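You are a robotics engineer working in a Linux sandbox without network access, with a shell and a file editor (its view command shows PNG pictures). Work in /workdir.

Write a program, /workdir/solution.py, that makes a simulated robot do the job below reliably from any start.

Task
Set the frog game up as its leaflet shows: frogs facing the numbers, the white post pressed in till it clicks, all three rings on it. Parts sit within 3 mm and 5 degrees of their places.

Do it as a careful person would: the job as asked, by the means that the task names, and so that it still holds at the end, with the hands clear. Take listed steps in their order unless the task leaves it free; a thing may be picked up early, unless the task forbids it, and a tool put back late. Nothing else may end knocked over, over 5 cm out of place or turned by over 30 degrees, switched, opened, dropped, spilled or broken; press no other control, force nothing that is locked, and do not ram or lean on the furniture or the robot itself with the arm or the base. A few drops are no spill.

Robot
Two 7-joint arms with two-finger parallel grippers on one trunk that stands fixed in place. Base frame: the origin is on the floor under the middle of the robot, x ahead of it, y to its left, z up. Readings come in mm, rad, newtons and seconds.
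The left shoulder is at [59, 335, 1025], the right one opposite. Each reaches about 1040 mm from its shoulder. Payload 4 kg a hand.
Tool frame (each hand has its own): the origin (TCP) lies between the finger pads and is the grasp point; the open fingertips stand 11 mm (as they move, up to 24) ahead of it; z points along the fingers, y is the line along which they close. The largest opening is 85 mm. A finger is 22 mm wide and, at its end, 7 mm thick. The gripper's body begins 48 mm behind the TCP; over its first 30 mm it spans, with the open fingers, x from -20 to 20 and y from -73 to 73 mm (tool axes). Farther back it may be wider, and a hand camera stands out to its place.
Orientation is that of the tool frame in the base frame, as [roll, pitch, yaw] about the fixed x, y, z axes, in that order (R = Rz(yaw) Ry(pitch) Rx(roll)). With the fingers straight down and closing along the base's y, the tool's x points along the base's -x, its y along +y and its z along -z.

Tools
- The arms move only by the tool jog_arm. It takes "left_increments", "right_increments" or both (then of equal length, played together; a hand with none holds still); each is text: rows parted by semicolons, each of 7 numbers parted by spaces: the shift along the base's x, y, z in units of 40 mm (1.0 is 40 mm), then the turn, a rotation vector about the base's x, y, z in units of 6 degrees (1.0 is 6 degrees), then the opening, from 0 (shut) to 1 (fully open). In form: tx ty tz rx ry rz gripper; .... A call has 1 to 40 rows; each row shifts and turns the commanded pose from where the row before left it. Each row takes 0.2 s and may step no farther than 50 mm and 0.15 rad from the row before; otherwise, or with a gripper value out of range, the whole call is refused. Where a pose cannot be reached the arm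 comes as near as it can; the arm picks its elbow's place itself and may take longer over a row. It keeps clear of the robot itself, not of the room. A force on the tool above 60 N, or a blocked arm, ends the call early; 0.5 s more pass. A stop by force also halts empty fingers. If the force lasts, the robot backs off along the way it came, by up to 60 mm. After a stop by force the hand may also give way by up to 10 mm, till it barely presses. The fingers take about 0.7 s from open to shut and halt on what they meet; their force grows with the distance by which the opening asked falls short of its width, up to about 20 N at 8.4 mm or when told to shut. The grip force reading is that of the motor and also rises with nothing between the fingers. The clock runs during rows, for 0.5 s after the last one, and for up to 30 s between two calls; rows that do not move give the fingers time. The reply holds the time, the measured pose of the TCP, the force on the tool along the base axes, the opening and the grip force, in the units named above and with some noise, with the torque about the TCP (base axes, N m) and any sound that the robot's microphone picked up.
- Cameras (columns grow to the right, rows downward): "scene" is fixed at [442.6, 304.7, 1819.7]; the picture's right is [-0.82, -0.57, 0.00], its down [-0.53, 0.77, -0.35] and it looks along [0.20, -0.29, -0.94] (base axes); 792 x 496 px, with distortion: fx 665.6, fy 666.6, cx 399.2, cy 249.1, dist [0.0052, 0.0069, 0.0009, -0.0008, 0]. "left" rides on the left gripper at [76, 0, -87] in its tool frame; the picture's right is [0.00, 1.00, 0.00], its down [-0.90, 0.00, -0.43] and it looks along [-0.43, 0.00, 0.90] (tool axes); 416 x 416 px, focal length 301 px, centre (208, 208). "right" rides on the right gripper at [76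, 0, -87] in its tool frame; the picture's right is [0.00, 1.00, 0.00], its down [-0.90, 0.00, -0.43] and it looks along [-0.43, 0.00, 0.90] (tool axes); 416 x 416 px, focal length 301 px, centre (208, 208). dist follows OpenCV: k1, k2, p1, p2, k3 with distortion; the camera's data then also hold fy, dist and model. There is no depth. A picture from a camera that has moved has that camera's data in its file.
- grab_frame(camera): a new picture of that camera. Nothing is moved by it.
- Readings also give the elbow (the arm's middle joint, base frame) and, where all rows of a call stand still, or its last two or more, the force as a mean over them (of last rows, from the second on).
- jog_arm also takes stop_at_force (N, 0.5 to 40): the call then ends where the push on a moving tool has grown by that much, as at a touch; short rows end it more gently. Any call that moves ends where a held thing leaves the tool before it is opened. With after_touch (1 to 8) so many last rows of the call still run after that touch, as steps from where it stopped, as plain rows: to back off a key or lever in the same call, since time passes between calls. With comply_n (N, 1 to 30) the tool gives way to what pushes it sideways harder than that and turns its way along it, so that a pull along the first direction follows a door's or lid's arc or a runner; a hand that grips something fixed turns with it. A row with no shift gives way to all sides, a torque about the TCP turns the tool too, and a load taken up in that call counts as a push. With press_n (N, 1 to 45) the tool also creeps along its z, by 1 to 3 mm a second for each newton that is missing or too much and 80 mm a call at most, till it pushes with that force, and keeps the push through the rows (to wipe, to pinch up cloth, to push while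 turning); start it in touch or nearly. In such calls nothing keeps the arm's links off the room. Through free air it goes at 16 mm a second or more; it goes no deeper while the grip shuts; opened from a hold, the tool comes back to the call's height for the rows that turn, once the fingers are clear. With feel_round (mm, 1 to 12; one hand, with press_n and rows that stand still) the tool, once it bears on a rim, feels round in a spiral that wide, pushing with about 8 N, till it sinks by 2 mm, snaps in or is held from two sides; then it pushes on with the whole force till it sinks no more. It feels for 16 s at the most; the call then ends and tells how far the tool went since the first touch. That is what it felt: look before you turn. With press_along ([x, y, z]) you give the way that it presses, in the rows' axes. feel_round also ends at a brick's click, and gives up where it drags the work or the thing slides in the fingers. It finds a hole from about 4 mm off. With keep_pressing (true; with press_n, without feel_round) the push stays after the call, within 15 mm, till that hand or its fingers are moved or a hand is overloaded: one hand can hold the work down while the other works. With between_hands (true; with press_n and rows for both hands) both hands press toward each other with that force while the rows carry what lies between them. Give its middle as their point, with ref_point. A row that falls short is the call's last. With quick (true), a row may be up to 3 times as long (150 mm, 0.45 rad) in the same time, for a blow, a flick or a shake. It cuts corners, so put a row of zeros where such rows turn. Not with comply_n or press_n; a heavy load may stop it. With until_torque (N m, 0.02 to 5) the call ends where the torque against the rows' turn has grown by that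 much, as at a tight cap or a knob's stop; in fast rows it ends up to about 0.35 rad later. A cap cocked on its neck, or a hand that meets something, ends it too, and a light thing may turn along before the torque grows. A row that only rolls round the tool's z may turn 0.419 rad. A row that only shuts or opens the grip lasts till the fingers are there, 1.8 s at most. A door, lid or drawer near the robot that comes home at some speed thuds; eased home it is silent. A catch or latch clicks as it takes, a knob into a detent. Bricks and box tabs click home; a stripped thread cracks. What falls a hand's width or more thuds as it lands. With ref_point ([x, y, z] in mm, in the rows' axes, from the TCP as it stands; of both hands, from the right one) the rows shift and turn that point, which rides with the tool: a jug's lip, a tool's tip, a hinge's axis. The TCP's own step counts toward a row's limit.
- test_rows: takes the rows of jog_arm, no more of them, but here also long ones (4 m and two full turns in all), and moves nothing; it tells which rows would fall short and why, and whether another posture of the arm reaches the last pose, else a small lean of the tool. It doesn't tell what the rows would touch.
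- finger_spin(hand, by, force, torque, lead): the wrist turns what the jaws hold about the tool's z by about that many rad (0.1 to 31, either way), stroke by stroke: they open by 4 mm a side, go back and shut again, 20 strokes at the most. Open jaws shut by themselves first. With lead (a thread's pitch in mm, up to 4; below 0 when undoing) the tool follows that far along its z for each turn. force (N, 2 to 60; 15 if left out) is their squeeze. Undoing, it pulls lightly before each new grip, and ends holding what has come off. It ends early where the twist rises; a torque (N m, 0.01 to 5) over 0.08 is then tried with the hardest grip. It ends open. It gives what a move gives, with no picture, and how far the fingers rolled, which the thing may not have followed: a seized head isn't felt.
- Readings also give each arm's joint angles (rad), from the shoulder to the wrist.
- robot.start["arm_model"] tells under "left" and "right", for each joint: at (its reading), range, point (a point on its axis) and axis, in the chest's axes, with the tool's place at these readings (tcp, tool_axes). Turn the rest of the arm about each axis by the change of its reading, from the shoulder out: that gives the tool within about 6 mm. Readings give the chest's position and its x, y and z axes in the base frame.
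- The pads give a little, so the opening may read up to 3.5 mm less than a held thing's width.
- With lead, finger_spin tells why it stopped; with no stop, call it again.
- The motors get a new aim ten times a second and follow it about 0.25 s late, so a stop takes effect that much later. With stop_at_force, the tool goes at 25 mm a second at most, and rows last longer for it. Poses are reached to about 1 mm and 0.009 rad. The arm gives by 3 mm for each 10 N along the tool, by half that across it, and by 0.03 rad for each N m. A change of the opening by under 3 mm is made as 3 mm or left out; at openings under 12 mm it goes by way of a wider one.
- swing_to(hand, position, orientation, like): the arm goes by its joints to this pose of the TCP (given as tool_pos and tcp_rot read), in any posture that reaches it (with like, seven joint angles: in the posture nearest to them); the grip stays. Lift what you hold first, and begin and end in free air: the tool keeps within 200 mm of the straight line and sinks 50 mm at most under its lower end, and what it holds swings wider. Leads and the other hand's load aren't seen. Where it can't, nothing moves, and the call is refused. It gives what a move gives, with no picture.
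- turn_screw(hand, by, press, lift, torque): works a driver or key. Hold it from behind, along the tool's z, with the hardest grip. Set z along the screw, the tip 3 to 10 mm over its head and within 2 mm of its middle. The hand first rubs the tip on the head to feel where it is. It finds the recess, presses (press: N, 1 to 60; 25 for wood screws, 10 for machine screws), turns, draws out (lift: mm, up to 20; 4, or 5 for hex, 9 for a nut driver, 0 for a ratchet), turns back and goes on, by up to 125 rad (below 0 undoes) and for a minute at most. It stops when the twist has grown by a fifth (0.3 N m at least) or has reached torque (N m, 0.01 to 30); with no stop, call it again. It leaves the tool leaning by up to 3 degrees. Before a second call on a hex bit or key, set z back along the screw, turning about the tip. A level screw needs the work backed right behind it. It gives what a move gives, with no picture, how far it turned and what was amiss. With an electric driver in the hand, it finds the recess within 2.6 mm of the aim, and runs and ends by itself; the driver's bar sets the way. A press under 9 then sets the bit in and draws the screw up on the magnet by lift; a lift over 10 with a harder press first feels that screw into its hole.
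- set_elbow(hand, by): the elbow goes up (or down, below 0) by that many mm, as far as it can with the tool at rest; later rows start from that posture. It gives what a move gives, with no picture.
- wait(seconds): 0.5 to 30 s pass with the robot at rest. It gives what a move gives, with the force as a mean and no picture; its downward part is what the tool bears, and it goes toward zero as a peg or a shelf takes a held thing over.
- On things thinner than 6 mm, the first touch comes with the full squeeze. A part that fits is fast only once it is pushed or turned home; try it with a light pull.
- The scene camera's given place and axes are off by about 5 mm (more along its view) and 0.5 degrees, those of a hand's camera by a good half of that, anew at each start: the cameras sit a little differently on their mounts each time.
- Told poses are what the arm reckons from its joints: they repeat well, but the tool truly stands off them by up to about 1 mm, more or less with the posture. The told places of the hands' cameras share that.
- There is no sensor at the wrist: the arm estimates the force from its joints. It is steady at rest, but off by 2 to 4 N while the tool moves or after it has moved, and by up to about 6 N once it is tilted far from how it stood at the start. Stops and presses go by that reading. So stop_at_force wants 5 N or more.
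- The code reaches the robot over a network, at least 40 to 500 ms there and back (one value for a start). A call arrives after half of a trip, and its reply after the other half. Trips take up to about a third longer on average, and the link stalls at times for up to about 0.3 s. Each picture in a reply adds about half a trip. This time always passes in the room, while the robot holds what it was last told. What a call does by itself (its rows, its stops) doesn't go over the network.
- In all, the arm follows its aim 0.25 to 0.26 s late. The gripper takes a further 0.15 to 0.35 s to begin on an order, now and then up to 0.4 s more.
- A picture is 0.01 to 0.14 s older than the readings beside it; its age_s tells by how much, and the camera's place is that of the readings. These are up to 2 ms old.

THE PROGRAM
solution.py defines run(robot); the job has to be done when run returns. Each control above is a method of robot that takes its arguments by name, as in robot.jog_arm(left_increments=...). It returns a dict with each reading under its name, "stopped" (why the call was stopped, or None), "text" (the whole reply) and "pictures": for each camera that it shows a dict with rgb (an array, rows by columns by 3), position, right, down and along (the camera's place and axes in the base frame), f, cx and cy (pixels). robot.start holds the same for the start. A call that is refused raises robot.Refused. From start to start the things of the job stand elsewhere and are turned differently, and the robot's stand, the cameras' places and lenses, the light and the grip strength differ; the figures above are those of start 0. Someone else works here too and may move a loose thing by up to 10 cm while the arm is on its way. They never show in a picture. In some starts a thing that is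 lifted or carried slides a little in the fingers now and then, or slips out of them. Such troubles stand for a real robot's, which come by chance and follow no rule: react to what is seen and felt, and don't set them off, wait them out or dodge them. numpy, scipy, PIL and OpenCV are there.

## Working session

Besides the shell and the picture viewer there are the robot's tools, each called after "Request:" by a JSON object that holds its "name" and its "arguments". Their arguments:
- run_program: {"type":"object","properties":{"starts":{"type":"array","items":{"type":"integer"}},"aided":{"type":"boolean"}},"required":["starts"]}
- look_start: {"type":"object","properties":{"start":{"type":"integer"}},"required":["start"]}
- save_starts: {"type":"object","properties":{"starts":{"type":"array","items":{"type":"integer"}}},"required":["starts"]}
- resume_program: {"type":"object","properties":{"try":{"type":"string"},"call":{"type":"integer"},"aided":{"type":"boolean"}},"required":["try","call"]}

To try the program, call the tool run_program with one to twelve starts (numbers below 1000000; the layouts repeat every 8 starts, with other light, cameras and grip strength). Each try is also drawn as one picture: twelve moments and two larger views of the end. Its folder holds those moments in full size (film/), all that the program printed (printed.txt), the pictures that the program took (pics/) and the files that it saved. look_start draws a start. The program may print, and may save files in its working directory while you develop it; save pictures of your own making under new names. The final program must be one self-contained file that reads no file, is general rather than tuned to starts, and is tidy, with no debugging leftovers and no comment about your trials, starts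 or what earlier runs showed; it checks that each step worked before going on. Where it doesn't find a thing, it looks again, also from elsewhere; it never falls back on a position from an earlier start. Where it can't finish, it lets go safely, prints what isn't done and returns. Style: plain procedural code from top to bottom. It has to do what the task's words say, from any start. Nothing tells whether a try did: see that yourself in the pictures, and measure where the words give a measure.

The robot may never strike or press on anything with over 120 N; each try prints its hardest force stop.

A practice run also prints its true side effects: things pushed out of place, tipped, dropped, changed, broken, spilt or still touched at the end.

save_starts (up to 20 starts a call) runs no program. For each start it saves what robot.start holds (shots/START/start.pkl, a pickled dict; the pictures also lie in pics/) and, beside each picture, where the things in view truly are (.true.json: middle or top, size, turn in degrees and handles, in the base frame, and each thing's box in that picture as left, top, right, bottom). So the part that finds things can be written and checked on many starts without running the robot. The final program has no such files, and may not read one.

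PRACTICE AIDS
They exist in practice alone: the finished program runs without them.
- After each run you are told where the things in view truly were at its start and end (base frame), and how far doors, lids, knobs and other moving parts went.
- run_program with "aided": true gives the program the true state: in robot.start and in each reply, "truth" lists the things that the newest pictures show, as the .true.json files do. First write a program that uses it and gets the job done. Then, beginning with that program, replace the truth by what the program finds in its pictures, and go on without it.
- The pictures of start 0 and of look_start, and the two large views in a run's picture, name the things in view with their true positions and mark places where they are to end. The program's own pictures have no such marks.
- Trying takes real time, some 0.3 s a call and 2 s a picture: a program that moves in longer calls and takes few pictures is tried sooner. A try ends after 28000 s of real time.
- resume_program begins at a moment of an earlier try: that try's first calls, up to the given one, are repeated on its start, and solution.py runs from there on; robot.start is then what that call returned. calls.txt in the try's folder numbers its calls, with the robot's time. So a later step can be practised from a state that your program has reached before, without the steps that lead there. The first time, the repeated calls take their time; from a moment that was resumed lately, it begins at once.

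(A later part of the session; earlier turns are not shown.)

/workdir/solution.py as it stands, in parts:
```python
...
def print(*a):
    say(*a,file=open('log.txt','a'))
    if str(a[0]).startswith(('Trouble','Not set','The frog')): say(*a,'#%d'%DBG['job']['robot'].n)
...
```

Request:
{"name": "run_program", "arguments": {"starts": [87,90,93,94]}}

```text
start 87: the program ran to its end; ended at 1124 s after 455 calls; force stops 0; side effects: none; picture: runs/041_start87/film.png
truly, at the start (base frame, mm): frog game box middle [768.0, -8.0, 786.0], turned -91.0 degrees; red back board middle [768.0, -321.0, 804.0], turned -80.0 degrees; blue side board middle [713.0, -310.0, 791.0], turned -80.0 degrees; brass bridge middle [573.0, -211.0, 761.0], turned -121.0 degrees; blue side board middle [662.0, -319.0, 791.0], turned -80.0 degrees; brass bridge middle [547.0, -382.0, 761.0], turned -67.0 degrees; big brass frog middle [779.0, 273.0, 772.0], turned -78.0 degrees; small brass frog middle [716.0, 391.0, 763.0], turned -85.0 degrees; small brass frog middle [613.0, 47.0, 763.0], turned -62.0 degrees; paddle spinner middle [636.0, 202.0, 755.0], turned -70.0 degrees; throwing ring middle [652.0, 382.0, 744.0], turned -76.0 degrees; throwing ring middle [697.0, 245.0, 744.0], turned -55.0 degrees; throwing ring middle [555.0, 191.0, 744.0], turned -66.0 degrees; white ring post middle [691.0, -416.0, 775.0], turned -80.0 degrees
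truly, at the end (base frame, mm): frog game box middle [743.0, -34.0, 786.0], turned -107.0 degrees; red back board middle [830.0, -61.0, 852.0], turned -107.0 degrees; blue side board middle [788.0, 57.0, 839.0], turned -17.0 degrees; brass bridge middle [741.0, 31.0, 816.0], turned -107.0 degrees; blue side board middle [729.0, -134.0, 839.0], turned -17.0 degrees; brass bridge middle [705.0, -86.0, 816.0], turned 73.0 degrees; big brass frog middle [786.0, -47.0, 836.0], turned -107.0 degrees; small brass frog middle [808.0, 7.0, 827.0], turned -107.0 degrees; small brass frog middle [774.0, -104.0, 827.0], turned -107.0 degrees; paddle spinner middle [722.0, -29.0, 824.0], turned -107.0 degrees; throwing ring middle [644.0, -101.0, 817.0], turned -83.0 degrees; throwing ring middle [643.0, -101.0, 808.0], turned -61.0 degrees; throwing ring middle [643.0, -99.0, 826.0], turned -55.0 degrees; white ring post middle [643.0, -99.0, 822.0], turned -87.0 degrees; brass roof knob middle [640.0, -540.0, 752.0], turned -90.0 degrees; board holder middle [717.0, -330.0, 750.0], turned -80.0 degrees
Trouble: the red board has left its seat. #257
box (738.0 -38.6 804.1 | -15.7 -0.1 -0.1) real home (770.1 -8.5 804.1 | -0.8 -0.2 -0.0) fake home (777.4 -1.7 804.1 | -0.8 -0.2 -0.0)
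before inspection (744.4 -34.0 804.0 | -17.1 0.0 -0.0) from fake home [-32.53 -32.77 0.02 -0.03 0.18 -16.23]
The frog game is set up. #455

start 90: the program ran to its end; ended at 1173 s after 473 calls; force stops 0; side effects: none; picture: runs/041_start90/film.png
truly, at the start (base frame, mm): frog game box middle [739.0, -4.0, 786.0], turned -83.0 degrees; red back board middle [763.0, -293.0, 804.0], turned -90.0 degrees; blue side board middle [711.0, -274.0, 791.0], turned -90.0 degrees; brass bridge middle [537.0, -134.0, 761.0], turned -73.0 degrees; blue side board middle [659.0, -274.0, 791.0], turned -90.0 degrees; brass bridge middle [584.0, -387.0, 761.0], turned -75.0 degrees; big brass frog middle [727.0, 239.0, 772.0], turned -91.0 degrees; small brass frog middle [766.0, 322.0, 763.0], turned -95.0 degrees; small brass frog middle [830.0, 187.0, 763.0], turned -65.0 degrees; paddle spinner middle [528.0, 221.0, 755.0], turned -91.0 degrees; throwing ring middle [592.0, 315.0, 744.0], turned -88.0 degrees; throwing ring middle [636.0, 267.0, 744.0], turned -82.0 degrees; throwing ring middle [603.0, 175.0, 744.0], turned -62.0 degrees; white ring post middle [671.0, -374.0, 775.0], turned -90.0 degrees; board holder middle [711.0, -294.0, 750.0], turned -90.0 degrees
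truly, at the end (base frame, mm): frog game box middle [708.0, -4.0, 786.0], turned -109.0 degrees; red back board middle [794.0, -32.0, 852.0], turned -109.0 degrees; blue side board middle [691.0, -103.0, 839.0], turned -19.0 degrees; brass bridge middle [708.0, 61.0, 816.0], turned -108.0 degrees; blue side board middle [755.0, 86.0, 839.0], turned -19.0 degrees; brass bridge middle [669.0, -55.0, 816.0], turned -109.0 degrees; big brass frog middle [751.0, -18.0, 836.0], turned -109.0 degrees; small brass frog middle [737.0, -75.0, 827.0], turned -109.0 degrees; small brass frog middle [774.0, 36.0, 827.0], turned -109.0 degrees; paddle spinner middle [688.0, 3.0, 824.0], turned -109.0 degrees; throwing ring middle [606.0, -66.0, 826.0], turned -84.0 degrees; throwing ring middle [607.0, -66.0, 808.0], turned -99.0 degrees; throwing ring middle [606.0, -65.0, 817.0], turned -63.0 degrees; white ring post middle [606.0, -66.0, 822.0], turned -97.0 degrees; brass roof knob middle [640.0, -540.0, 752.0], turned -90.0 degrees; board holder middle [712.0, -294.0, 750.0], turned -90.0 degrees
Trouble: the ring 3 slipped out of the fingers. #328
box (697.8 -1.7 804.8 | -17.9 -0.1 -0.1) real home (740.5 -3.8 804.5 | 6.9 0.0 0.0) fake home (751.7 -4.4 804.5 | 6.9 0.0 0.0)
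before inspection (709.5 -4.6 804.6 | -18.6 0.0 0.0) from fake home [-41.96 4.78 -0.00 -0.02 -0.01 -25.41]
Trouble: the red board leaned, so the game is looked over again. #449
before inspection (709.2 -3.3 804.9 | -18.4 0.0 -0.0) from fake home [-42.03 6.16 0.30 -0.02 0.02 -25.30]
The frog game is set up. #473

start 93: the program ran to its end; ended at 1338 s after 469 calls; force stops 0; side effects: none; picture: runs/041_start93/film.png
truly, at the start (base frame, mm): frog game box middle [745.0, -21.0, 786.0], turned -73.0 degrees; red back board middle [764.0, -278.0, 804.0], turned -67.0 degrees; blue side board middle [708.0, -280.0, 791.0], turned -67.0 degrees; brass bridge middle [569.0, -227.0, 761.0], turned -93.0 degrees; blue side board middle [660.0, -300.0, 791.0], turned -67.0 degrees; brass bridge middle [526.0, -309.0, 761.0], turned -103.0 degrees; big brass frog middle [747.0, 261.0, 772.0], turned -70.0 degrees; small brass frog middle [727.0, 367.0, 763.0], turned -78.0 degrees; small brass frog middle [738.0, 163.0, 763.0], turned -61.0 degrees; paddle spinner middle [662.0, 223.0, 755.0], turned -80.0 degrees; throwing ring middle [671.0, 386.0, 744.0], turned -74.0 degrees; throwing ring middle [646.0, 292.0, 744.0], turned -109.0 degrees; throwing ring middle [549.0, 170.0, 744.0], turned -69.0 degrees; white ring post middle [711.0, -387.0, 775.0], turned -67.0 degrees; board holder middle [716.0, -298.0, 750.0], turned -67.0 degrees
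truly, at the end (base frame, mm): frog game box middle [712.0, -33.0, 786.0], turned -78.0 degrees; red back board middle [801.0, -15.0, 852.0], turned -78.0 degrees; blue side board middle [707.0, 68.0, 839.0], turned 12.0 degrees; brass bridge middle [679.0, 22.0, 816.0], turned -78.0 degrees; blue side board middle [747.0, -128.0, 839.0], turned 11.0 degrees; brass bridge middle [704.0, -97.0, 816.0], turned -79.0 degrees; big brass frog middle [757.0, -24.0, 836.0], turned -79.0 degrees; small brass frog middle [773.0, -80.0, 827.0], turned -78.0 degrees; small brass frog middle [749.0, 33.0, 827.0], turned -78.0 degrees; paddle spinner middle [691.0, -38.0, 824.0], turned -78.0 degrees; throwing ring middle [655.0, -139.0, 808.0], turned -69.0 degrees; throwing ring middle [654.0, -139.0, 817.0], turned -87.0 degrees; throwing ring middle [655.0, -138.0, 826.0], turned -106.0 degrees; white ring post middle [655.0, -139.0, 822.0], turned -60.0 degrees; brass roof knob middle [640.0, -540.0, 752.0], turned -90.0 degrees; board holder middle [716.0, -298.0, 750.0], turned -67.0 degrees
Trouble: the small frog 1 is not where it was. #48
Trouble: the bridge 1 slipped out of the fingers. #213
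box (703.5 -36.4 803.8 | 10.8 -0.0 -0.0) real home (746.4 -21.1 804.2 | 16.5 -0.0 -0.0) fake home (754.4 -18.2 804.2 | 16.5 -0.0 -0.0)
before inspection (713.7 -34.5 804.2 | 11.5 0.0 -0.0) from fake home [-43.58 -4.01 0.01 0.03 0.05 -4.96]
The frog game is set up. #469

start 94: the program ran to its end; ended at 990 s after 410 calls; force stops 0; side effects: none; picture: runs/041_start94/film.png
truly, at the start (base frame, mm): frog game box middle [739.0, -33.0, 786.0], turned -70.0 degrees; red back board middle [791.0, -358.0, 804.0], turned -123.0 degrees; blue side board middle [758.0, -313.0, 791.0], turned -123.0 degrees; brass bridge middle [551.0, -183.0, 761.0], turned -114.0 degrees; blue side board middle [714.0, -285.0, 791.0], turned -123.0 degrees; brass bridge middle [600.0, -260.0, 761.0], turned -123.0 degrees; big brass frog middle [741.0, 254.0, 772.0], turned -104.0 degrees; small brass frog middle [696.0, 344.0, 763.0], turned -72.0 degrees; small brass frog middle [758.0, 148.0, 763.0], turned -87.0 degrees; paddle spinner middle [615.0, 208.0, 755.0], turned -98.0 degrees; throwing ring middle [608.0, 309.0, 744.0], turned -68.0 degrees; throwing ring middle [707.0, 157.0, 744.0], turned -77.0 degrees; throwing ring middle [565.0, 91.0, 744.0], turned -114.0 degrees; white ring post middle [670.0, -376.0, 775.0], turned -123.0 degrees; short lantern candle middle [625.0, -620.0, 771.0], turned -90.0 degrees; brass roof knob middle [640.0, -540.0, 752.0], turned -90.0 degrees
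truly, at the end (base frame, mm): frog game box middle [707.0, -34.0, 786.0], turned -95.0 degrees; red back board middle [797.0, -43.0, 852.0], turned -95.0 degrees; blue side board middle [713.0, -135.0, 839.0], turned -5.0 degrees; brass bridge middle [680.0, -92.0, 816.0], turned -95.0 degrees; blue side board middle [732.0, 64.0, 839.0], turned -5.0 degrees; brass bridge middle [691.0, 29.0, 816.0], turned -95.0 degrees; big brass frog middle [752.0, -39.0, 836.0], turned -95.0 degrees; small brass frog middle [762.0, 19.0, 827.0], turned -95.0 degrees; small brass frog middle [751.0, -96.0, 827.0], turned -96.0 degrees; paddle spinner middle [685.0, -32.0, 824.0], turned -95.0 degrees; throwing ring middle [622.0, -118.0, 817.0], turned -62.0 degrees; throwing ring middle [621.0, -119.0, 808.0], turned -78.0 degrees; throwing ring middle [622.0, -119.0, 826.0], turned -121.0 degrees; white ring post middle [621.0, -118.0, 822.0], turned -124.0 degrees; brass roof knob middle [640.0, -540.0, 752.0], turned -90.0 degrees; short lantern candle middle [625.0, -620.0, 771.0], turned -90.0 degrees
box (695.2 -31.7 804.4 | -5.5 0.1 0.2) real home (739.3 -32.2 804.3 | 19.7 -0.0 0.0) fake home (749.2 -32.4 804.3 | 19.7 -0.0 0.0)
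before inspection (707.5 -33.3 804.4 | -5.4 0.0 0.0) from fake home [-39.63 13.24 0.16 -0.03 0.05 -25.11]
The frog game is set up. #410
```

```bash
cd /workdir; cat src/*.py > solution.py; cp -r src bak/src_042; diff runs/040_start87/solution.py solution.py; awk 'length>100' solution.py | head; python -c "import ast;ast.parse(open('solution.py').read());print('ok')"; grep -n "open(\|pickle\|DBG\|truth" solution.py
```

```text
1284a1285,1287
>     if name == "spinner":  # each of its two discs is a patch of its own
>         discs = [pose[:3, 3] for view in views for _, pose in patches(job, view, name)]
>         spot = np.mean([spot] + [disc for disc in discs if norm(disc - spot) < 50], 0)
1563c1566,1568
<     """Where to slide the box so that the seats come in reach."""
---
>     """Where to slide the box: its seats in reach, and back if the work has pushed it too far."""
>     home, box = job["first seen"]["box"], job["poses"]["box"]
>     drifted = close(home, box, 65, 35) and not close(home, box, 48, 28)
1566c1571
<     return min([(job["poses"]["box"], 0)] + options[:8] + options[8:100:8],
---
>     return min([(box, 10 * drifted)] + options[:8] + options[8:100:8],
1922c1927
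<     """Slides the box if that brings its seats in reach, with a finger in each outer front hole."""
---
>     """Slides the box to its best place, with a finger in each outer front hole."""
2043c2048,2049
<     while max(failures) < TRIES_A_STEP and not attempt(job, survey, drag_box, assemble, inspect):
---
>     actions = survey, drag_box, assemble, drag_box, inspect
>     while max(failures) < TRIES_A_STEP and not attempt(job, *actions):
ok
```

Request:
{"name": "run_program", "arguments": {"starts": [99,100,101,102,103,104,105,106,107,108,109,110]}}

```text
start 99: the program ran to its end; ended at 1079 s after 425 calls; force stops 0; side effects: none; picture: runs/042_start99/film.png
truly, at the start (base frame, mm): frog game box middle [740.0, -11.0, 786.0], turned -95.0 degrees; red back board middle [722.0, -279.0, 804.0], turned -80.0 degrees; blue side board middle [667.0, -268.0, 791.0], turned -80.0 degrees; brass bridge middle [539.0, -203.0, 761.0], turned -115.0 degrees; blue side board middle [616.0, -277.0, 791.0], turned -80.0 degrees; brass bridge middle [542.0, -357.0, 761.0], turned -96.0 degrees; big brass frog middle [720.0, 248.0, 772.0], turned -52.0 degrees; small brass frog middle [783.0, 371.0, 763.0], turned -76.0 degrees; small brass frog middle [703.0, 155.0, 763.0], turned -112.0 degrees; paddle spinner middle [550.0, 237.0, 755.0], turned -79.0 degrees; throwing ring middle [678.0, 358.0, 744.0], turned -97.0 degrees; throwing ring middle [547.0, 172.0, 744.0], turned -84.0 degrees; throwing ring middle [581.0, 88.0, 744.0], turned -52.0 degrees; white ring post middle [645.0, -374.0, 775.0], turned -80.0 degrees; board holder middle [671.0, -288.0, 750.0], turned -80.0 degrees
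truly, at the end (base frame, mm): frog game box middle [696.0, -25.0, 786.0], turned -105.0 degrees; red back board middle [784.0, -48.0, 852.0], turned -105.0 degrees; blue side board middle [739.0, 68.0, 839.0], turned -15.0 degrees; brass bridge middle [661.0, -78.0, 816.0], turned -105.0 degrees; blue side board middle [686.0, -125.0, 839.0], turned -15.0 degrees; brass bridge middle [692.0, 40.0, 816.0], turned -105.0 degrees; big brass frog middle [741.0, -37.0, 836.0], turned -106.0 degrees; small brass frog middle [730.0, -94.0, 827.0], turned -105.0 degrees; small brass frog middle [760.0, 18.0, 827.0], turned -105.0 degrees; paddle spinner middle [676.0, -20.0, 824.0], turned -105.0 degrees; throwing ring middle [598.0, -94.0, 808.0], turned -102.0 degrees; throwing ring middle [599.0, -95.0, 826.0], turned -74.0 degrees; throwing ring middle [598.0, -94.0, 817.0], turned -49.0 degrees; white ring post middle [598.0, -94.0, 822.0], turned -70.0 degrees; brass roof knob middle [640.0, -540.0, 752.0], turned -90.0 degrees; board holder middle [668.0, -288.0, 750.0], turned -79.0 degrees
Trouble: the fingers missed the ring 2.
The frog game is set up.

start 100: the program ran to its end; ended at 970 s after 399 calls; force stops 0; side effects: none; picture: runs/042_start100/film.png
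truly, at the start (base frame, mm): frog game box middle [737.0, -10.0, 786.0], turned -89.0 degrees; red back board middle [746.0, -278.0, 804.0], turned -105.0 degrees; blue side board middle [702.0, -245.0, 791.0], turned -105.0 degrees; brass bridge middle [559.0, -220.0, 761.0], turned -71.0 degrees; blue side board middle [651.0, -231.0, 791.0], turned -105.0 degrees; brass bridge middle [537.0, -330.0, 761.0], turned -111.0 degrees; big brass frog middle [720.0, 247.0, 772.0], turned -103.0 degrees; small brass frog middle [777.0, 374.0, 763.0], turned -102.0 degrees; small brass frog middle [710.0, 172.0, 763.0], turned -94.0 degrees; paddle spinner middle [602.0, 208.0, 755.0], turned -82.0 degrees; throwing ring middle [621.0, 345.0, 744.0], turned -107.0 degrees; throwing ring middle [617.0, 271.0, 744.0], turned -103.0 degrees; throwing ring middle [525.0, 80.0, 744.0], turned -96.0 degrees; white ring post middle [636.0, -330.0, 775.0], turned -105.0 degrees; board holder middle [696.0, -264.0, 750.0], turned -105.0 degrees
truly, at the end (base frame, mm): frog game box middle [694.0, -23.0, 786.0], turned -104.0 degrees; red back board middle [783.0, -45.0, 852.0], turned -104.0 degrees; blue side board middle [686.0, -124.0, 839.0], turned -14.0 degrees; brass bridge middle [660.0, -77.0, 816.0], turned -104.0 degrees; blue side board middle [735.0, 70.0, 839.0], turned -14.0 degrees; brass bridge middle [689.0, 41.0, 816.0], turned -104.0 degrees; big brass frog middle [739.0, -35.0, 836.0], turned -104.0 degrees; small brass frog middle [729.0, -92.0, 827.0], turned -104.0 degrees; small brass frog middle [757.0, 21.0, 827.0], turned -104.0 degrees; paddle spinner middle [674.0, -18.0, 824.0], turned -104.0 degrees; throwing ring middle [598.0, -94.0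, 808.0], turned -96.0 degrees; throwing ring middle [598.0, -94.0, 817.0], turned -95.0 degrees; throwing ring middle [598.0, -94.0, 826.0], turned -108.0 degrees; white ring post middle [597.0, -94.0, 822.0], turned -99.0 degrees; brass roof knob middle [640.0, -540.0, 752.0], turned -90.0 degrees; board holder middle [696.0, -264.0, 750.0], turned -106.0 degrees
The frog game is set up.

start 101: the program ran to its end; ended at 978 s after 397 calls; force stops 0; side effects: none; picture: runs/042_start101/film.png
truly, at the start (base frame, mm): frog game box middle [745.0, -21.0, 786.0], turned -73.0 degrees; red back board middle [764.0, -278.0, 804.0], turned -67.0 degrees; blue side board middle [708.0, -280.0, 791.0], turned -67.0 degrees; brass bridge middle [569.0, -227.0, 761.0], turned -93.0 degrees; blue side board middle [660.0, -300.0, 791.0], turned -67.0 degrees; brass bridge middle [526.0, -309.0, 761.0], turned -103.0 degrees; big brass frog middle [747.0, 260.0, 772.0], turned -70.0 degrees; small brass frog middle [727.0, 367.0, 763.0], turned -78.0 degrees; small brass frog middle [738.0, 163.0, 763.0], turned -61.0 degrees; paddle spinner middle [662.0, 223.0, 755.0], turned -80.0 degrees; throwing ring middle [671.0, 386.0, 744.0], turned -74.0 degrees; throwing ring middle [646.0, 292.0, 744.0], turned -109.0 degrees; throwing ring middle [549.0, 170.0, 744.0], turned -69.0 degrees; white ring post middle [710.0, -388.0, 775.0], turned -67.0 degrees
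truly, at the end (base frame, mm): frog game box middle [702.0, -35.0, 786.0], turned -79.0 degrees; red back board middle [791.0, -17.0, 852.0], turned -79.0 degrees; blue side board middle [698.0, 67.0, 839.0], turned 11.0 degrees; brass bridge middle [670.0, 21.0, 816.0], turned -79.0 degrees; blue side board middle [738.0, -129.0, 839.0], turned 11.0 degrees; brass bridge middle [694.0, -98.0, 816.0], turned -79.0 degrees; big brass frog middle [747.0, -25.0, 836.0], turned -78.0 degrees; small brass frog middle [763.0, -82.0, 827.0], turned -79.0 degrees; small brass frog middle [740.0, 32.0, 827.0], turned -79.0 degrees; paddle spinner middle [682.0, -40.0, 824.0], turned -79.0 degrees; throwing ring middle [645.0, -141.0, 808.0], turned -80.0 degrees; throwing ring middle [646.0, -141.0, 817.0], turned -98.0 degrees; throwing ring middle [645.0, -140.0, 826.0], turned -98.0 degrees; white ring post middle [645.0, -140.0, 822.0], turned -76.0 degrees; brass roof knob middle [640.0, -540.0, 752.0], turned -90.0 degrees; board holder middle [716.0, -298.0, 750.0], turned -67.0 degrees
The frog game is set up.

start 102: the program ran to its end; ended at 1012 s after 419 calls; force stops 0; side effects: none; picture: runs/042_start102/film.png
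truly, at the start (base frame, mm): frog game box middle [739.0, -33.0, 786.0], turned -70.0 degrees; red back board middle [791.0, -358.0, 804.0], turned -123.0 degrees; blue side board middle [758.0, -314.0, 791.0], turned -123.0 degrees; brass bridge middle [551.0, -183.0, 761.0], turned -114.0 degrees; blue side board middle [714.0, -286.0, 791.0], turned -123.0 degrees; brass bridge middle [600.0, -260.0, 761.0], turned -123.0 degrees; big brass frog middle [741.0, 253.0, 772.0], turned -104.0 degrees; small brass frog middle [696.0, 344.0, 763.0], turned -72.0 degrees; small brass frog middle [758.0, 148.0, 763.0], turned -87.0 degrees; paddle spinner middle [615.0, 208.0, 755.0], turned -98.0 degrees; throwing ring middle [608.0, 309.0, 744.0], turned -69.0 degrees; throwing ring middle [707.0, 157.0, 744.0], turned -77.0 degrees; throwing ring middle [565.0, 91.0, 744.0], turned -114.0 degrees; white ring post middle [670.0, -376.0, 775.0], turned -123.0 degrees
truly, at the end (base frame, mm): frog game box middle [693.0, -45.0, 786.0], turned -94.0 degrees; red back board middle [784.0, -52.0, 852.0], turned -94.0 degrees; blue side board middle [701.0, -146.0, 839.0], turned -4.0 degrees; brass bridge middle [668.0, -104.0, 816.0], turned -94.0 degrees; blue side board middle [717.0, 53.0, 839.0], turned -4.0 degrees; brass bridge middle [677.0, 18.0, 816.0], turned -95.0 degrees; big brass frog middle [739.0, -49.0, 836.0], turned -95.0 degrees; small brass frog middle [748.0, 8.0, 827.0], turned -95.0 degrees; small brass frog middle [739.0, -107.0, 827.0], turned -94.0 degrees; paddle spinner middle [672.0, -44.0, 824.0], turned -95.0 degrees; throwing ring middle [609.0, -132.0, 817.0], turned -49.0 degrees; throwing ring middle [610.0, -132.0, 808.0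], turned -70.0 degrees; throwing ring middle [610.0, -132.0, 826.0], turned -133.0 degrees; white ring post middle [609.0, -131.0, 822.0], turned -95.0 degrees; brass roof knob middle [640.0, -540.0, 752.0], turned -90.0 degrees; short lantern candle middle [625.0, -620.0, 771.0], turned -90.0 degrees
Trouble: the post is not where it was.
The frog game is set up.

start 103: the program ran to its end; ended at 1144 s after 418 calls; force stops 0; side effects: none; picture: runs/042_start103/film.png
truly, at the start (base frame, mm): frog game box middle [768.0, -8.0, 786.0], turned -91.0 degrees; red back board middle [768.0, -321.0, 804.0], turned -80.0 degrees; blue side board middle [713.0, -310.0, 791.0], turned -80.0 degrees; brass bridge middle [573.0, -211.0, 761.0], turned -121.0 degrees; blue side board middle [662.0, -319.0, 791.0], turned -80.0 degrees; brass bridge middle [547.0, -382.0, 761.0], turned -67.0 degrees; big brass frog middle [779.0, 273.0, 772.0], turned -78.0 degrees; small brass frog middle [716.0, 391.0, 763.0], turned -85.0 degrees; small brass frog middle [613.0, 47.0, 763.0], turned -62.0 degrees; paddle spinner middle [636.0, 202.0, 755.0], turned -70.0 degrees; throwing ring middle [652.0, 382.0, 744.0], turned -76.0 degrees; throwing ring middle [697.0, 245.0, 744.0], turned -55.0 degrees; throwing ring middle [555.0, 191.0, 744.0], turned -66.0 degrees; white ring post middle [691.0, -416.0, 775.0], turned -80.0 degrees; board holder middle [717.0, -330.0, 750.0], turned -80.0 degrees
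truly, at the end (base frame, mm): frog game box middle [734.0, -21.0, 786.0], turned -105.0 degrees; red back board middle [823.0, -45.0, 852.0], turned -105.0 degrees; blue side board middle [776.0, 71.0, 839.0], turned -15.0 degrees; brass bridge middle [730.0, 43.0, 816.0], turned -105.0 degrees; blue side board middle [724.0, -122.0, 839.0], turned -15.0 degrees; brass bridge middle [698.0, -75.0, 816.0], turned 75.0 degrees; big brass frog middle [779.0, -33.0, 836.0], turned -105.0 degrees; small brass frog middle [798.0, 21.0, 827.0], turned -105.0 degrees; small brass frog middle [768.0, -90.0, 827.0], turned -105.0 degrees; paddle spinner middle [714.0, -16.0, 824.0], turned -105.0 degrees; throwing ring middle [637.0, -91.0, 817.0], turned -80.0 degrees; throwing ring middle [638.0, -91.0, 808.0], turned -59.0 degrees; throwing ring middle [636.0, -91.0, 826.0], turned -70.0 degrees; white ring post middle [636.0, -90.0, 822.0], turned -82.0 degrees; brass roof knob middle [640.0, -540.0, 752.0], turned -90.0 degrees; board holder middle [717.0, -330.0, 750.0], turned -80.0 degrees
The frog game is set up.

start 104: the program ran to its end; ended at 955 s after 396 calls; force stops 0; side effects: none; picture: runs/042_start104/film.png
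truly, at the start (base frame, mm): frog game box middle [739.0, -10.0, 786.0], turned -85.0 degrees; red back board middle [719.0, -281.0, 804.0], turned -86.0 degrees; blue side board middle [666.0, -265.0, 791.0], turned -86.0 degrees; brass bridge middle [539.0, -161.0, 761.0], turned -116.0 degrees; blue side board middle [614.0, -269.0, 791.0], turned -86.0 degrees; brass bridge middle [673.0, -435.0, 761.0], turned -55.0 degrees; big brass frog middle [755.0, 268.0, 772.0], turned -59.0 degrees; small brass frog middle [746.0, 349.0, 763.0], turned -65.0 degrees; small brass frog middle [744.0, 158.0, 763.0], turned -100.0 degrees; paddle spinner middle [553.0, 141.0, 755.0], turned -110.0 degrees; throwing ring middle [686.0, 356.0, 744.0], turned -78.0 degrees; throwing ring middle [659.0, 258.0, 744.0], turned -94.0 degrees; throwing ring middle [589.0, 54.0, 744.0], turned -71.0 degrees; white ring post middle [633.0, -367.0, 775.0], turned -86.0 degrees; board holder middle [667.0, -285.0, 750.0], turned -86.0 degrees
truly, at the end (base frame, mm): frog game box middle [697.0, -23.0, 786.0], turned -109.0 degrees; red back board middle [783.0, -53.0, 852.0], turned -110.0 degrees; blue side board middle [745.0, 67.0, 839.0], turned -19.0 degrees; brass bridge middle [698.0, 42.0, 816.0], turned -109.0 degrees; blue side board middle [679.0, -122.0, 839.0], turned -19.0 degrees; brass bridge middle [657.0, -73.0, 816.0], turned 71.0 degrees; big brass frog middle [740.0, -38.0, 836.0], turned -109.0 degrees; small brass frog middle [764.0, 16.0, 827.0], turned -110.0 degrees; small brass frog middle [725.0, -94.0, 827.0], turned -110.0 degrees; paddle spinner middle [677.0, -17.0, 824.0], turned -109.0 degrees; throwing ring middle [594.0, -85.0, 817.0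], turned -81.0 degrees; throwing ring middle [594.0, -85.0, 808.0], turned -100.0 degrees; throwing ring middle [594.0, -84.0, 826.0], turned -70.0 degrees; white ring post middle [594.0, -84.0, 822.0], turned -89.0 degrees; brass roof knob middle [640.0, -540.0, 752.0], turned -90.0 degrees; board holder middle [668.0, -285.0, 750.0], turned -86.0 degrees
The frog game is set up.

start 105: the program ran to its end; ended at 1678 s after 564 calls; force stops 0; side effects: none; picture: runs/042_start105/film.png
truly, at the start (base frame, mm): frog game box middle [719.0, -15.0, 786.0], turned -69.0 degrees; red back board middle [745.0, -269.0, 804.0], turned -69.0 degrees; blue side board middle [690.0, -269.0, 791.0], turned -69.0 degrees; brass bridge middle [547.0, -154.0, 761.0], turned -99.0 degrees; blue side board middle [641.0, -288.0, 791.0], turned -69.0 degrees; brass bridge middle [545.0, -353.0, 761.0], turned -74.0 degrees; big brass frog middle [782.0, 205.0, 772.0], turned -90.0 degrees; small brass frog middle [764.0, 274.0, 763.0], turned -80.0 degrees; small brass frog middle [711.0, 158.0, 763.0], turned -99.0 degrees; paddle spinner middle [632.0, 358.0, 755.0], turned -100.0 degrees; throwing ring middle [710.0, 297.0, 744.0], turned -72.0 degrees; throwing ring middle [638.0, 274.0, 744.0], turned -128.0 degrees; throwing ring middle [563.0, 193.0, 744.0], turned -76.0 degrees; white ring post middle [688.0, -377.0, 775.0], turned -69.0 degrees; board holder middle [697.0, -288.0, 750.0], turned -69.0 degrees
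truly, at the end (base frame, mm): frog game box middle [675.0, -29.0, 786.0], turned -79.0 degrees; red back board middle [765.0, -12.0, 852.0], turned -79.0 degrees; blue side board middle [711.0, -124.0, 839.0], turned 11.0 degrees; brass bridge middle [643.0, 27.0, 816.0], turned -79.0 degrees; blue side board middle [672.0, 72.0, 839.0], turned 11.0 degrees; brass bridge middle [667.0, -94.0, 816.0], turned -79.0 degrees; big brass frog middle [720.0, -20.0, 836.0], turned -79.0 degrees; small brass frog middle [736.0, -77.0, 827.0], turned -79.0 degrees; small brass frog middle [714.0, 37.0, 827.0], turned -79.0 degrees; paddle spinner middle [655.0, -35.0, 824.0], turned -79.0 degrees; throwing ring middle [618.0, -135.0, 808.0], turned -70.0 degrees; throwing ring middle [619.0, -136.0, 817.0], turned -126.0 degrees; throwing ring middle [619.0, -136.0, 826.0], turned -106.0 degrees; white ring post middle [618.0, -135.0, 822.0], turned -59.0 degrees; brass roof knob middle [640.0, -540.0, 752.0], turned -90.0 degrees; board holder middle [707.0, -281.0, 750.0], turned -65.0 degrees
Trouble: the bridge 1 slipped out of the fingers.
Trouble: the blue board 1 is not where it was.
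Trouble: the ring 1 slipped out of the fingers.
Trouble: the ring 1 did not go into its seat.
The frog game is set up.

start 106: the program ran to its end; ended at 1157 s after 392 calls; force stops 0; side effects: none; picture: runs/042_start106/film.png
truly, at the start (base frame, mm): frog game box middle [739.0, -4.0, 786.0], turned -83.0 degrees; red back board middle [763.0, -293.0, 804.0], turned -90.0 degrees; blue side board middle [711.0, -274.0, 791.0], turned -90.0 degrees; brass bridge middle [537.0, -134.0, 761.0], turned -73.0 degrees; blue side board middle [659.0, -274.0, 791.0], turned -90.0 degrees; brass bridge middle [584.0, -387.0, 761.0], turned -75.0 degrees; big brass frog middle [727.0, 239.0, 772.0], turned -91.0 degrees; small brass frog middle [766.0, 322.0, 763.0], turned -95.0 degrees; small brass frog middle [830.0, 187.0, 763.0], turned -65.0 degrees; paddle spinner middle [528.0, 221.0, 755.0], turned -91.0 degrees; throwing ring middle [592.0, 315.0, 744.0], turned -88.0 degrees; throwing ring middle [636.0, 267.0, 744.0], turned -82.0 degrees; throwing ring middle [603.0, 175.0, 744.0], turned -62.0 degrees; white ring post middle [671.0, -374.0, 775.0], turned -90.0 degrees; board holder middle [711.0, -294.0, 750.0], turned -90.0 degrees
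truly, at the end (base frame, mm): frog game box middle [697.0, -17.0, 786.0], turned -108.0 degrees; red back board middle [784.0, -45.0, 852.0], turned -108.0 degrees; blue side board middle [681.0, -116.0, 839.0], turned -18.0 degrees; brass bridge middle [697.0, 48.0, 816.0], turned -108.0 degrees; blue side board middle [744.0, 74.0, 839.0], turned -18.0 degrees; brass bridge middle [659.0, -68.0, 816.0], turned -108.0 degrees; big brass frog middle [741.0, -31.0, 836.0], turned -108.0 degrees; small brass frog middle [727.0, -87.0, 827.0], turned -109.0 degrees; small brass frog middle [763.0, 23.0, 827.0], turned -108.0 degrees; paddle spinner middle [677.0, -10.0, 824.0], turned -108.0 degrees; throwing ring middle [596.0, -80.0, 826.0], turned -101.0 degrees; throwing ring middle [596.0, -80.0, 808.0], turned -82.0 degrees; throwing ring middle [596.0, -81.0, 817.0], turned -56.0 degrees; white ring post middle [595.0, -80.0, 822.0], turned -92.0 degrees; brass roof knob middle [640.0, -540.0, 752.0], turned -90.0 degrees; board holder middle [711.0, -294.0, 750.0], turned -90.0 degrees
The frog game is set up.

start 107: the program ran to its end; ended at 1161 s after 337 calls; force stops 0; side effects: none; picture: runs/042_start107/film.png
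truly, at the start (base frame, mm): frog game box middle [740.0, -11.0, 786.0], turned -95.0 degrees; red back board middle [722.0, -279.0, 804.0], turned -80.0 degrees; blue side board middle [667.0, -268.0, 791.0], turned -80.0 degrees; brass bridge middle [539.0, -203.0, 761.0], turned -115.0 degrees; blue side board middle [616.0, -277.0, 791.0], turned -80.0 degrees; brass bridge middle [542.0, -357.0, 761.0], turned -96.0 degrees; big brass frog middle [720.0, 248.0, 772.0], turned -52.0 degrees; small brass frog middle [783.0, 371.0, 763.0], turned -76.0 degrees; small brass frog middle [703.0, 155.0, 763.0], turned -112.0 degrees; paddle spinner middle [550.0, 237.0, 755.0], turned -79.0 degrees; throwing ring middle [678.0, 358.0, 744.0], turned -97.0 degrees; throwing ring middle [547.0, 172.0, 744.0], turned -84.0 degrees; throwing ring middle [581.0, 88.0, 744.0], turned -52.0 degrees; white ring post middle [645.0, -374.0, 775.0], turned -80.0 degrees; board holder middle [671.0, -288.0, 750.0], turned -80.0 degrees
truly, at the end (base frame, mm): frog game box middle [697.0, -25.0, 786.0], turned -105.0 degrees; red back board middle [722.0, -279.0, 804.0], turned -80.0 degrees; blue side board middle [667.0, -268.0, 791.0], turned -80.0 degrees; brass bridge middle [692.0, 39.0, 816.0], turned -105.0 degrees; blue side board middle [616.0, -278.0, 791.0], turned -80.0 degrees; brass bridge middle [653.0, -153.0, 748.0], turned -54.0 degrees; big brass frog middle [742.0, -36.0, 836.0], turned -105.0 degrees; small brass frog middle [731.0, -94.0, 827.0], turned -104.0 degrees; small brass frog middle [761.0, 18.0, 827.0], turned -105.0 degrees; paddle spinner middle [677.0, -20.0, 824.0], turned -105.0 degrees; throwing ring middle [678.0, 358.0, 744.0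], turned -97.0 degrees; throwing ring middle [547.0, 172.0, 744.0], turned -84.0 degrees; throwing ring middle [581.0, 88.0, 744.0], turned -52.0 degrees; white ring post middle [645.0, -374.0, 775.0], turned -80.0 degrees; brass roof knob middle [640.0, -540.0, 752.0], turned -90.0 degrees; board holder middle [671.0, -288.0, 750.0], turned -80.0 degrees
Trouble: the big frog is not where it was.
Trouble: the bridge 1 slipped out of the fingers.
Trouble: no grip brings a bridge to its seat.
Trouble: no grip brings a bridge to its seat.
Trouble: no grip brings a bridge to its seat.
Trouble: no grip brings a bridge to its seat.
Trouble: no grip brings a bridge to its seat.
Trouble: no grip brings a bridge to its seat.
Not set up: bridge, red board, blue board, blue board, post, ring, ring, ring, the post's click

start 108: the program ran to its end; ended at 1616 s after 516 calls; force stops 0; side effects: none; picture: runs/042_start108/film.png
truly, at the start (base frame, mm): frog game box middle [737.0, -10.0, 786.0], turned -89.0 degrees; red back board middle [746.0, -278.0, 804.0], turned -105.0 degrees; blue side board middle [702.0, -245.0, 791.0], turned -105.0 degrees; brass bridge middle [559.0, -220.0, 761.0], turned -71.0 degrees; blue side board middle [651.0, -231.0, 791.0], turned -105.0 degrees; brass bridge middle [537.0, -330.0, 761.0], turned -111.0 degrees; big brass frog middle [720.0, 247.0, 772.0], turned -103.0 degrees; small brass frog middle [777.0, 374.0, 763.0], turned -102.0 degrees; small brass frog middle [710.0, 172.0, 763.0], turned -94.0 degrees; paddle spinner middle [602.0, 208.0, 755.0], turned -82.0 degrees; throwing ring middle [621.0, 345.0, 744.0], turned -107.0 degrees; throwing ring middle [617.0, 271.0, 744.0], turned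 -103.0 degrees; throwing ring middle [525.0, 80.0, 744.0], turned -96.0 degrees; white ring post middle [636.0, -330.0, 775.0], turned -105.0 degrees; board holder middle [696.0, -264.0, 750.0], turned -105.0 degrees
truly, at the end (base frame, mm): frog game box middle [695.0, -11.0, 786.0], turned -99.0 degrees; red back board middle [784.0, -25.0, 852.0], turned -99.0 degrees; blue side board middle [695.0, -112.0, 839.0], turned -9.0 degrees; brass bridge middle [664.0, -67.0, 816.0], turned -99.0 degrees; blue side board middle [727.0, 86.0, 839.0], turned -9.0 degrees; brass bridge middle [684.0, 53.0, 816.0], turned -99.0 degrees; big brass frog middle [740.0, -18.0, 836.0], turned -99.0 degrees; small brass frog middle [735.0, -76.0, 827.0], turned -99.0 degrees; small brass frog middle [754.0, 38.0, 827.0], turned -100.0 degrees; paddle spinner middle [674.0, -8.0, 824.0], turned -99.0 degrees; throwing ring middle [606.0, -90.0, 808.0], turned -100.0 degrees; throwing ring middle [605.0, -90.0, 817.0], turned -91.0 degrees; throwing ring middle [605.0, -89.0, 826.0], turned -121.0 degrees; white ring post middle [604.0, -89.0, 822.0], turned -84.0 degrees; brass roof knob middle [640.0, -540.0, 752.0], turned -90.0 degrees; board holder middle [716.0, -319.0, 750.0], turned -90.0 degrees
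Trouble: the box is not where it was.
Trouble: the blue board 1 is not where it was.
Trouble: the post is not where it was.
The frog game is set up.

start 109: the program ran to its end; ended at 1028 s after 398 calls; force stops 0; side effects: none; picture: runs/042_start109/film.png
truly, at the start (base frame, mm): frog game box middle [745.0, -21.0, 786.0], turned -73.0 degrees; red back board middle [764.0, -278.0, 804.0], turned -67.0 degrees; blue side board middle [708.0, -280.0, 791.0], turned -67.0 degrees; brass bridge middle [569.0, -227.0, 761.0], turned -93.0 degrees; blue side board middle [660.0, -300.0, 791.0], turned -67.0 degrees; brass bridge middle [526.0, -309.0, 761.0], turned -103.0 degrees; big brass frog middle [747.0, 261.0, 772.0], turned -70.0 degrees; small brass frog middle [727.0, 367.0, 763.0], turned -78.0 degrees; small brass frog middle [738.0, 163.0, 763.0], turned -61.0 degrees; paddle spinner middle [662.0, 223.0, 755.0], turned -80.0 degrees; throwing ring middle [671.0, 386.0, 744.0], turned -74.0 degrees; throwing ring middle [646.0, 292.0, 744.0], turned -109.0 degrees; throwing ring middle [549.0, 170.0, 744.0], turned -69.0 degrees; white ring post middle [711.0, -387.0, 775.0], turned -67.0 degrees; board holder middle [716.0, -298.0, 750.0], turned -67.0 degrees
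truly, at the end (base frame, mm): frog game box middle [702.0, -37.0, 786.0], turned -79.0 degrees; red back board middle [792.0, -20.0, 852.0], turned -79.0 degrees; blue side board middle [700.0, 64.0, 839.0], turned 11.0 degrees; brass bridge middle [671.0, 19.0, 816.0], turned -79.0 degrees; blue side board middle [737.0, -132.0, 839.0], turned 11.0 degrees; brass bridge middle [694.0, -101.0, 816.0], turned -79.0 degrees; big brass frog middle [748.0, -28.0, 836.0], turned -79.0 degrees; small brass frog middle [741.0, 29.0, 827.0], turned -79.0 degrees; small brass frog middle [763.0, -84.0, 827.0], turned -80.0 degrees; paddle spinner middle [682.0, -42.0, 824.0], turned -79.0 degrees; throwing ring middle [646.0, -144.0, 808.0], turned -79.0 degrees; throwing ring middle [645.0, -144.0, 817.0], turned -104.0 degrees; throwing ring middle [645.0, -143.0, 826.0], turned -106.0 degrees; white ring post middle [644.0, -142.0, 822.0], turned -67.0 degrees; brass roof knob middle [640.0, -540.0, 752.0], turned -90.0 degrees; board holder middle [716.0, -298.0, 750.0], turned -67.0 degrees
The frog game is set up.

start 110: the program ran to its end; ended at 954 s after 396 calls; force stops 0; side effects: none; picture: runs/042_start110/film.png
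truly, at the start (base frame, mm): frog game box middle [739.0, -33.0, 786.0], turned -70.0 degrees; red back board middle [791.0, -358.0, 804.0], turned -123.0 degrees; blue side board middle [758.0, -314.0, 791.0], turned -123.0 degrees; brass bridge middle [551.0, -183.0, 761.0], turned -114.0 degrees; blue side board middle [714.0, -286.0, 791.0], turned -123.0 degrees; brass bridge middle [600.0, -260.0, 761.0], turned -123.0 degrees; big brass frog middle [741.0, 253.0, 772.0], turned -104.0 degrees; small brass frog middle [696.0, 344.0, 763.0], turned -72.0 degrees; small brass frog middle [758.0, 148.0, 763.0], turned -87.0 degrees; paddle spinner middle [615.0, 208.0, 755.0], turned -98.0 degrees; throwing ring middle [608.0, 309.0, 744.0], turned -69.0 degrees; throwing ring middle [707.0, 157.0, 744.0], turned -77.0 degrees; throwing ring middle [565.0, 91.0, 744.0], turned -114.0 degrees; white ring post middle [670.0, -376.0, 775.0], turned -123.0 degrees; board holder middle [747.0, -330.0, 750.0], turned -123.0 degrees
truly, at the end (base frame, mm): frog game box middle [696.0, -46.0, 786.0], turned -95.0 degrees; red back board middle [786.0, -54.0, 852.0], turned -95.0 degrees; blue side board middle [703.0, -147.0, 839.0], turned -5.0 degrees; brass bridge middle [669.0, -104.0, 816.0], turned -95.0 degrees; blue side board middle [721.0, 53.0, 839.0], turned -5.0 degrees; brass bridge middle [680.0, 17.0, 816.0], turned -95.0 degrees; big brass frog middle [741.0, -50.0, 836.0], turned -95.0 degrees; small brass frog middle [751.0, 7.0, 827.0], turned -95.0 degrees; small brass frog middle [740.0, -108.0, 827.0], turned -96.0 degrees; paddle spinner middle [675.0, -45.0, 824.0], turned -95.0 degrees; throwing ring middle [611.0, -131.0, 817.0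], turned -51.0 degrees; throwing ring middle [610.0, -131.0, 808.0], turned -78.0 degrees; throwing ring middle [613.0, -131.0, 826.0], turned -135.0 degrees; white ring post middle [611.0, -131.0, 822.0], turned -122.0 degrees; brass roof knob middle [640.0, -540.0, 752.0], turned -90.0 degrees; short lantern candle middle [625.0, -620.0, 771.0], turned -90.0 degrees
The frog game is set up.
```

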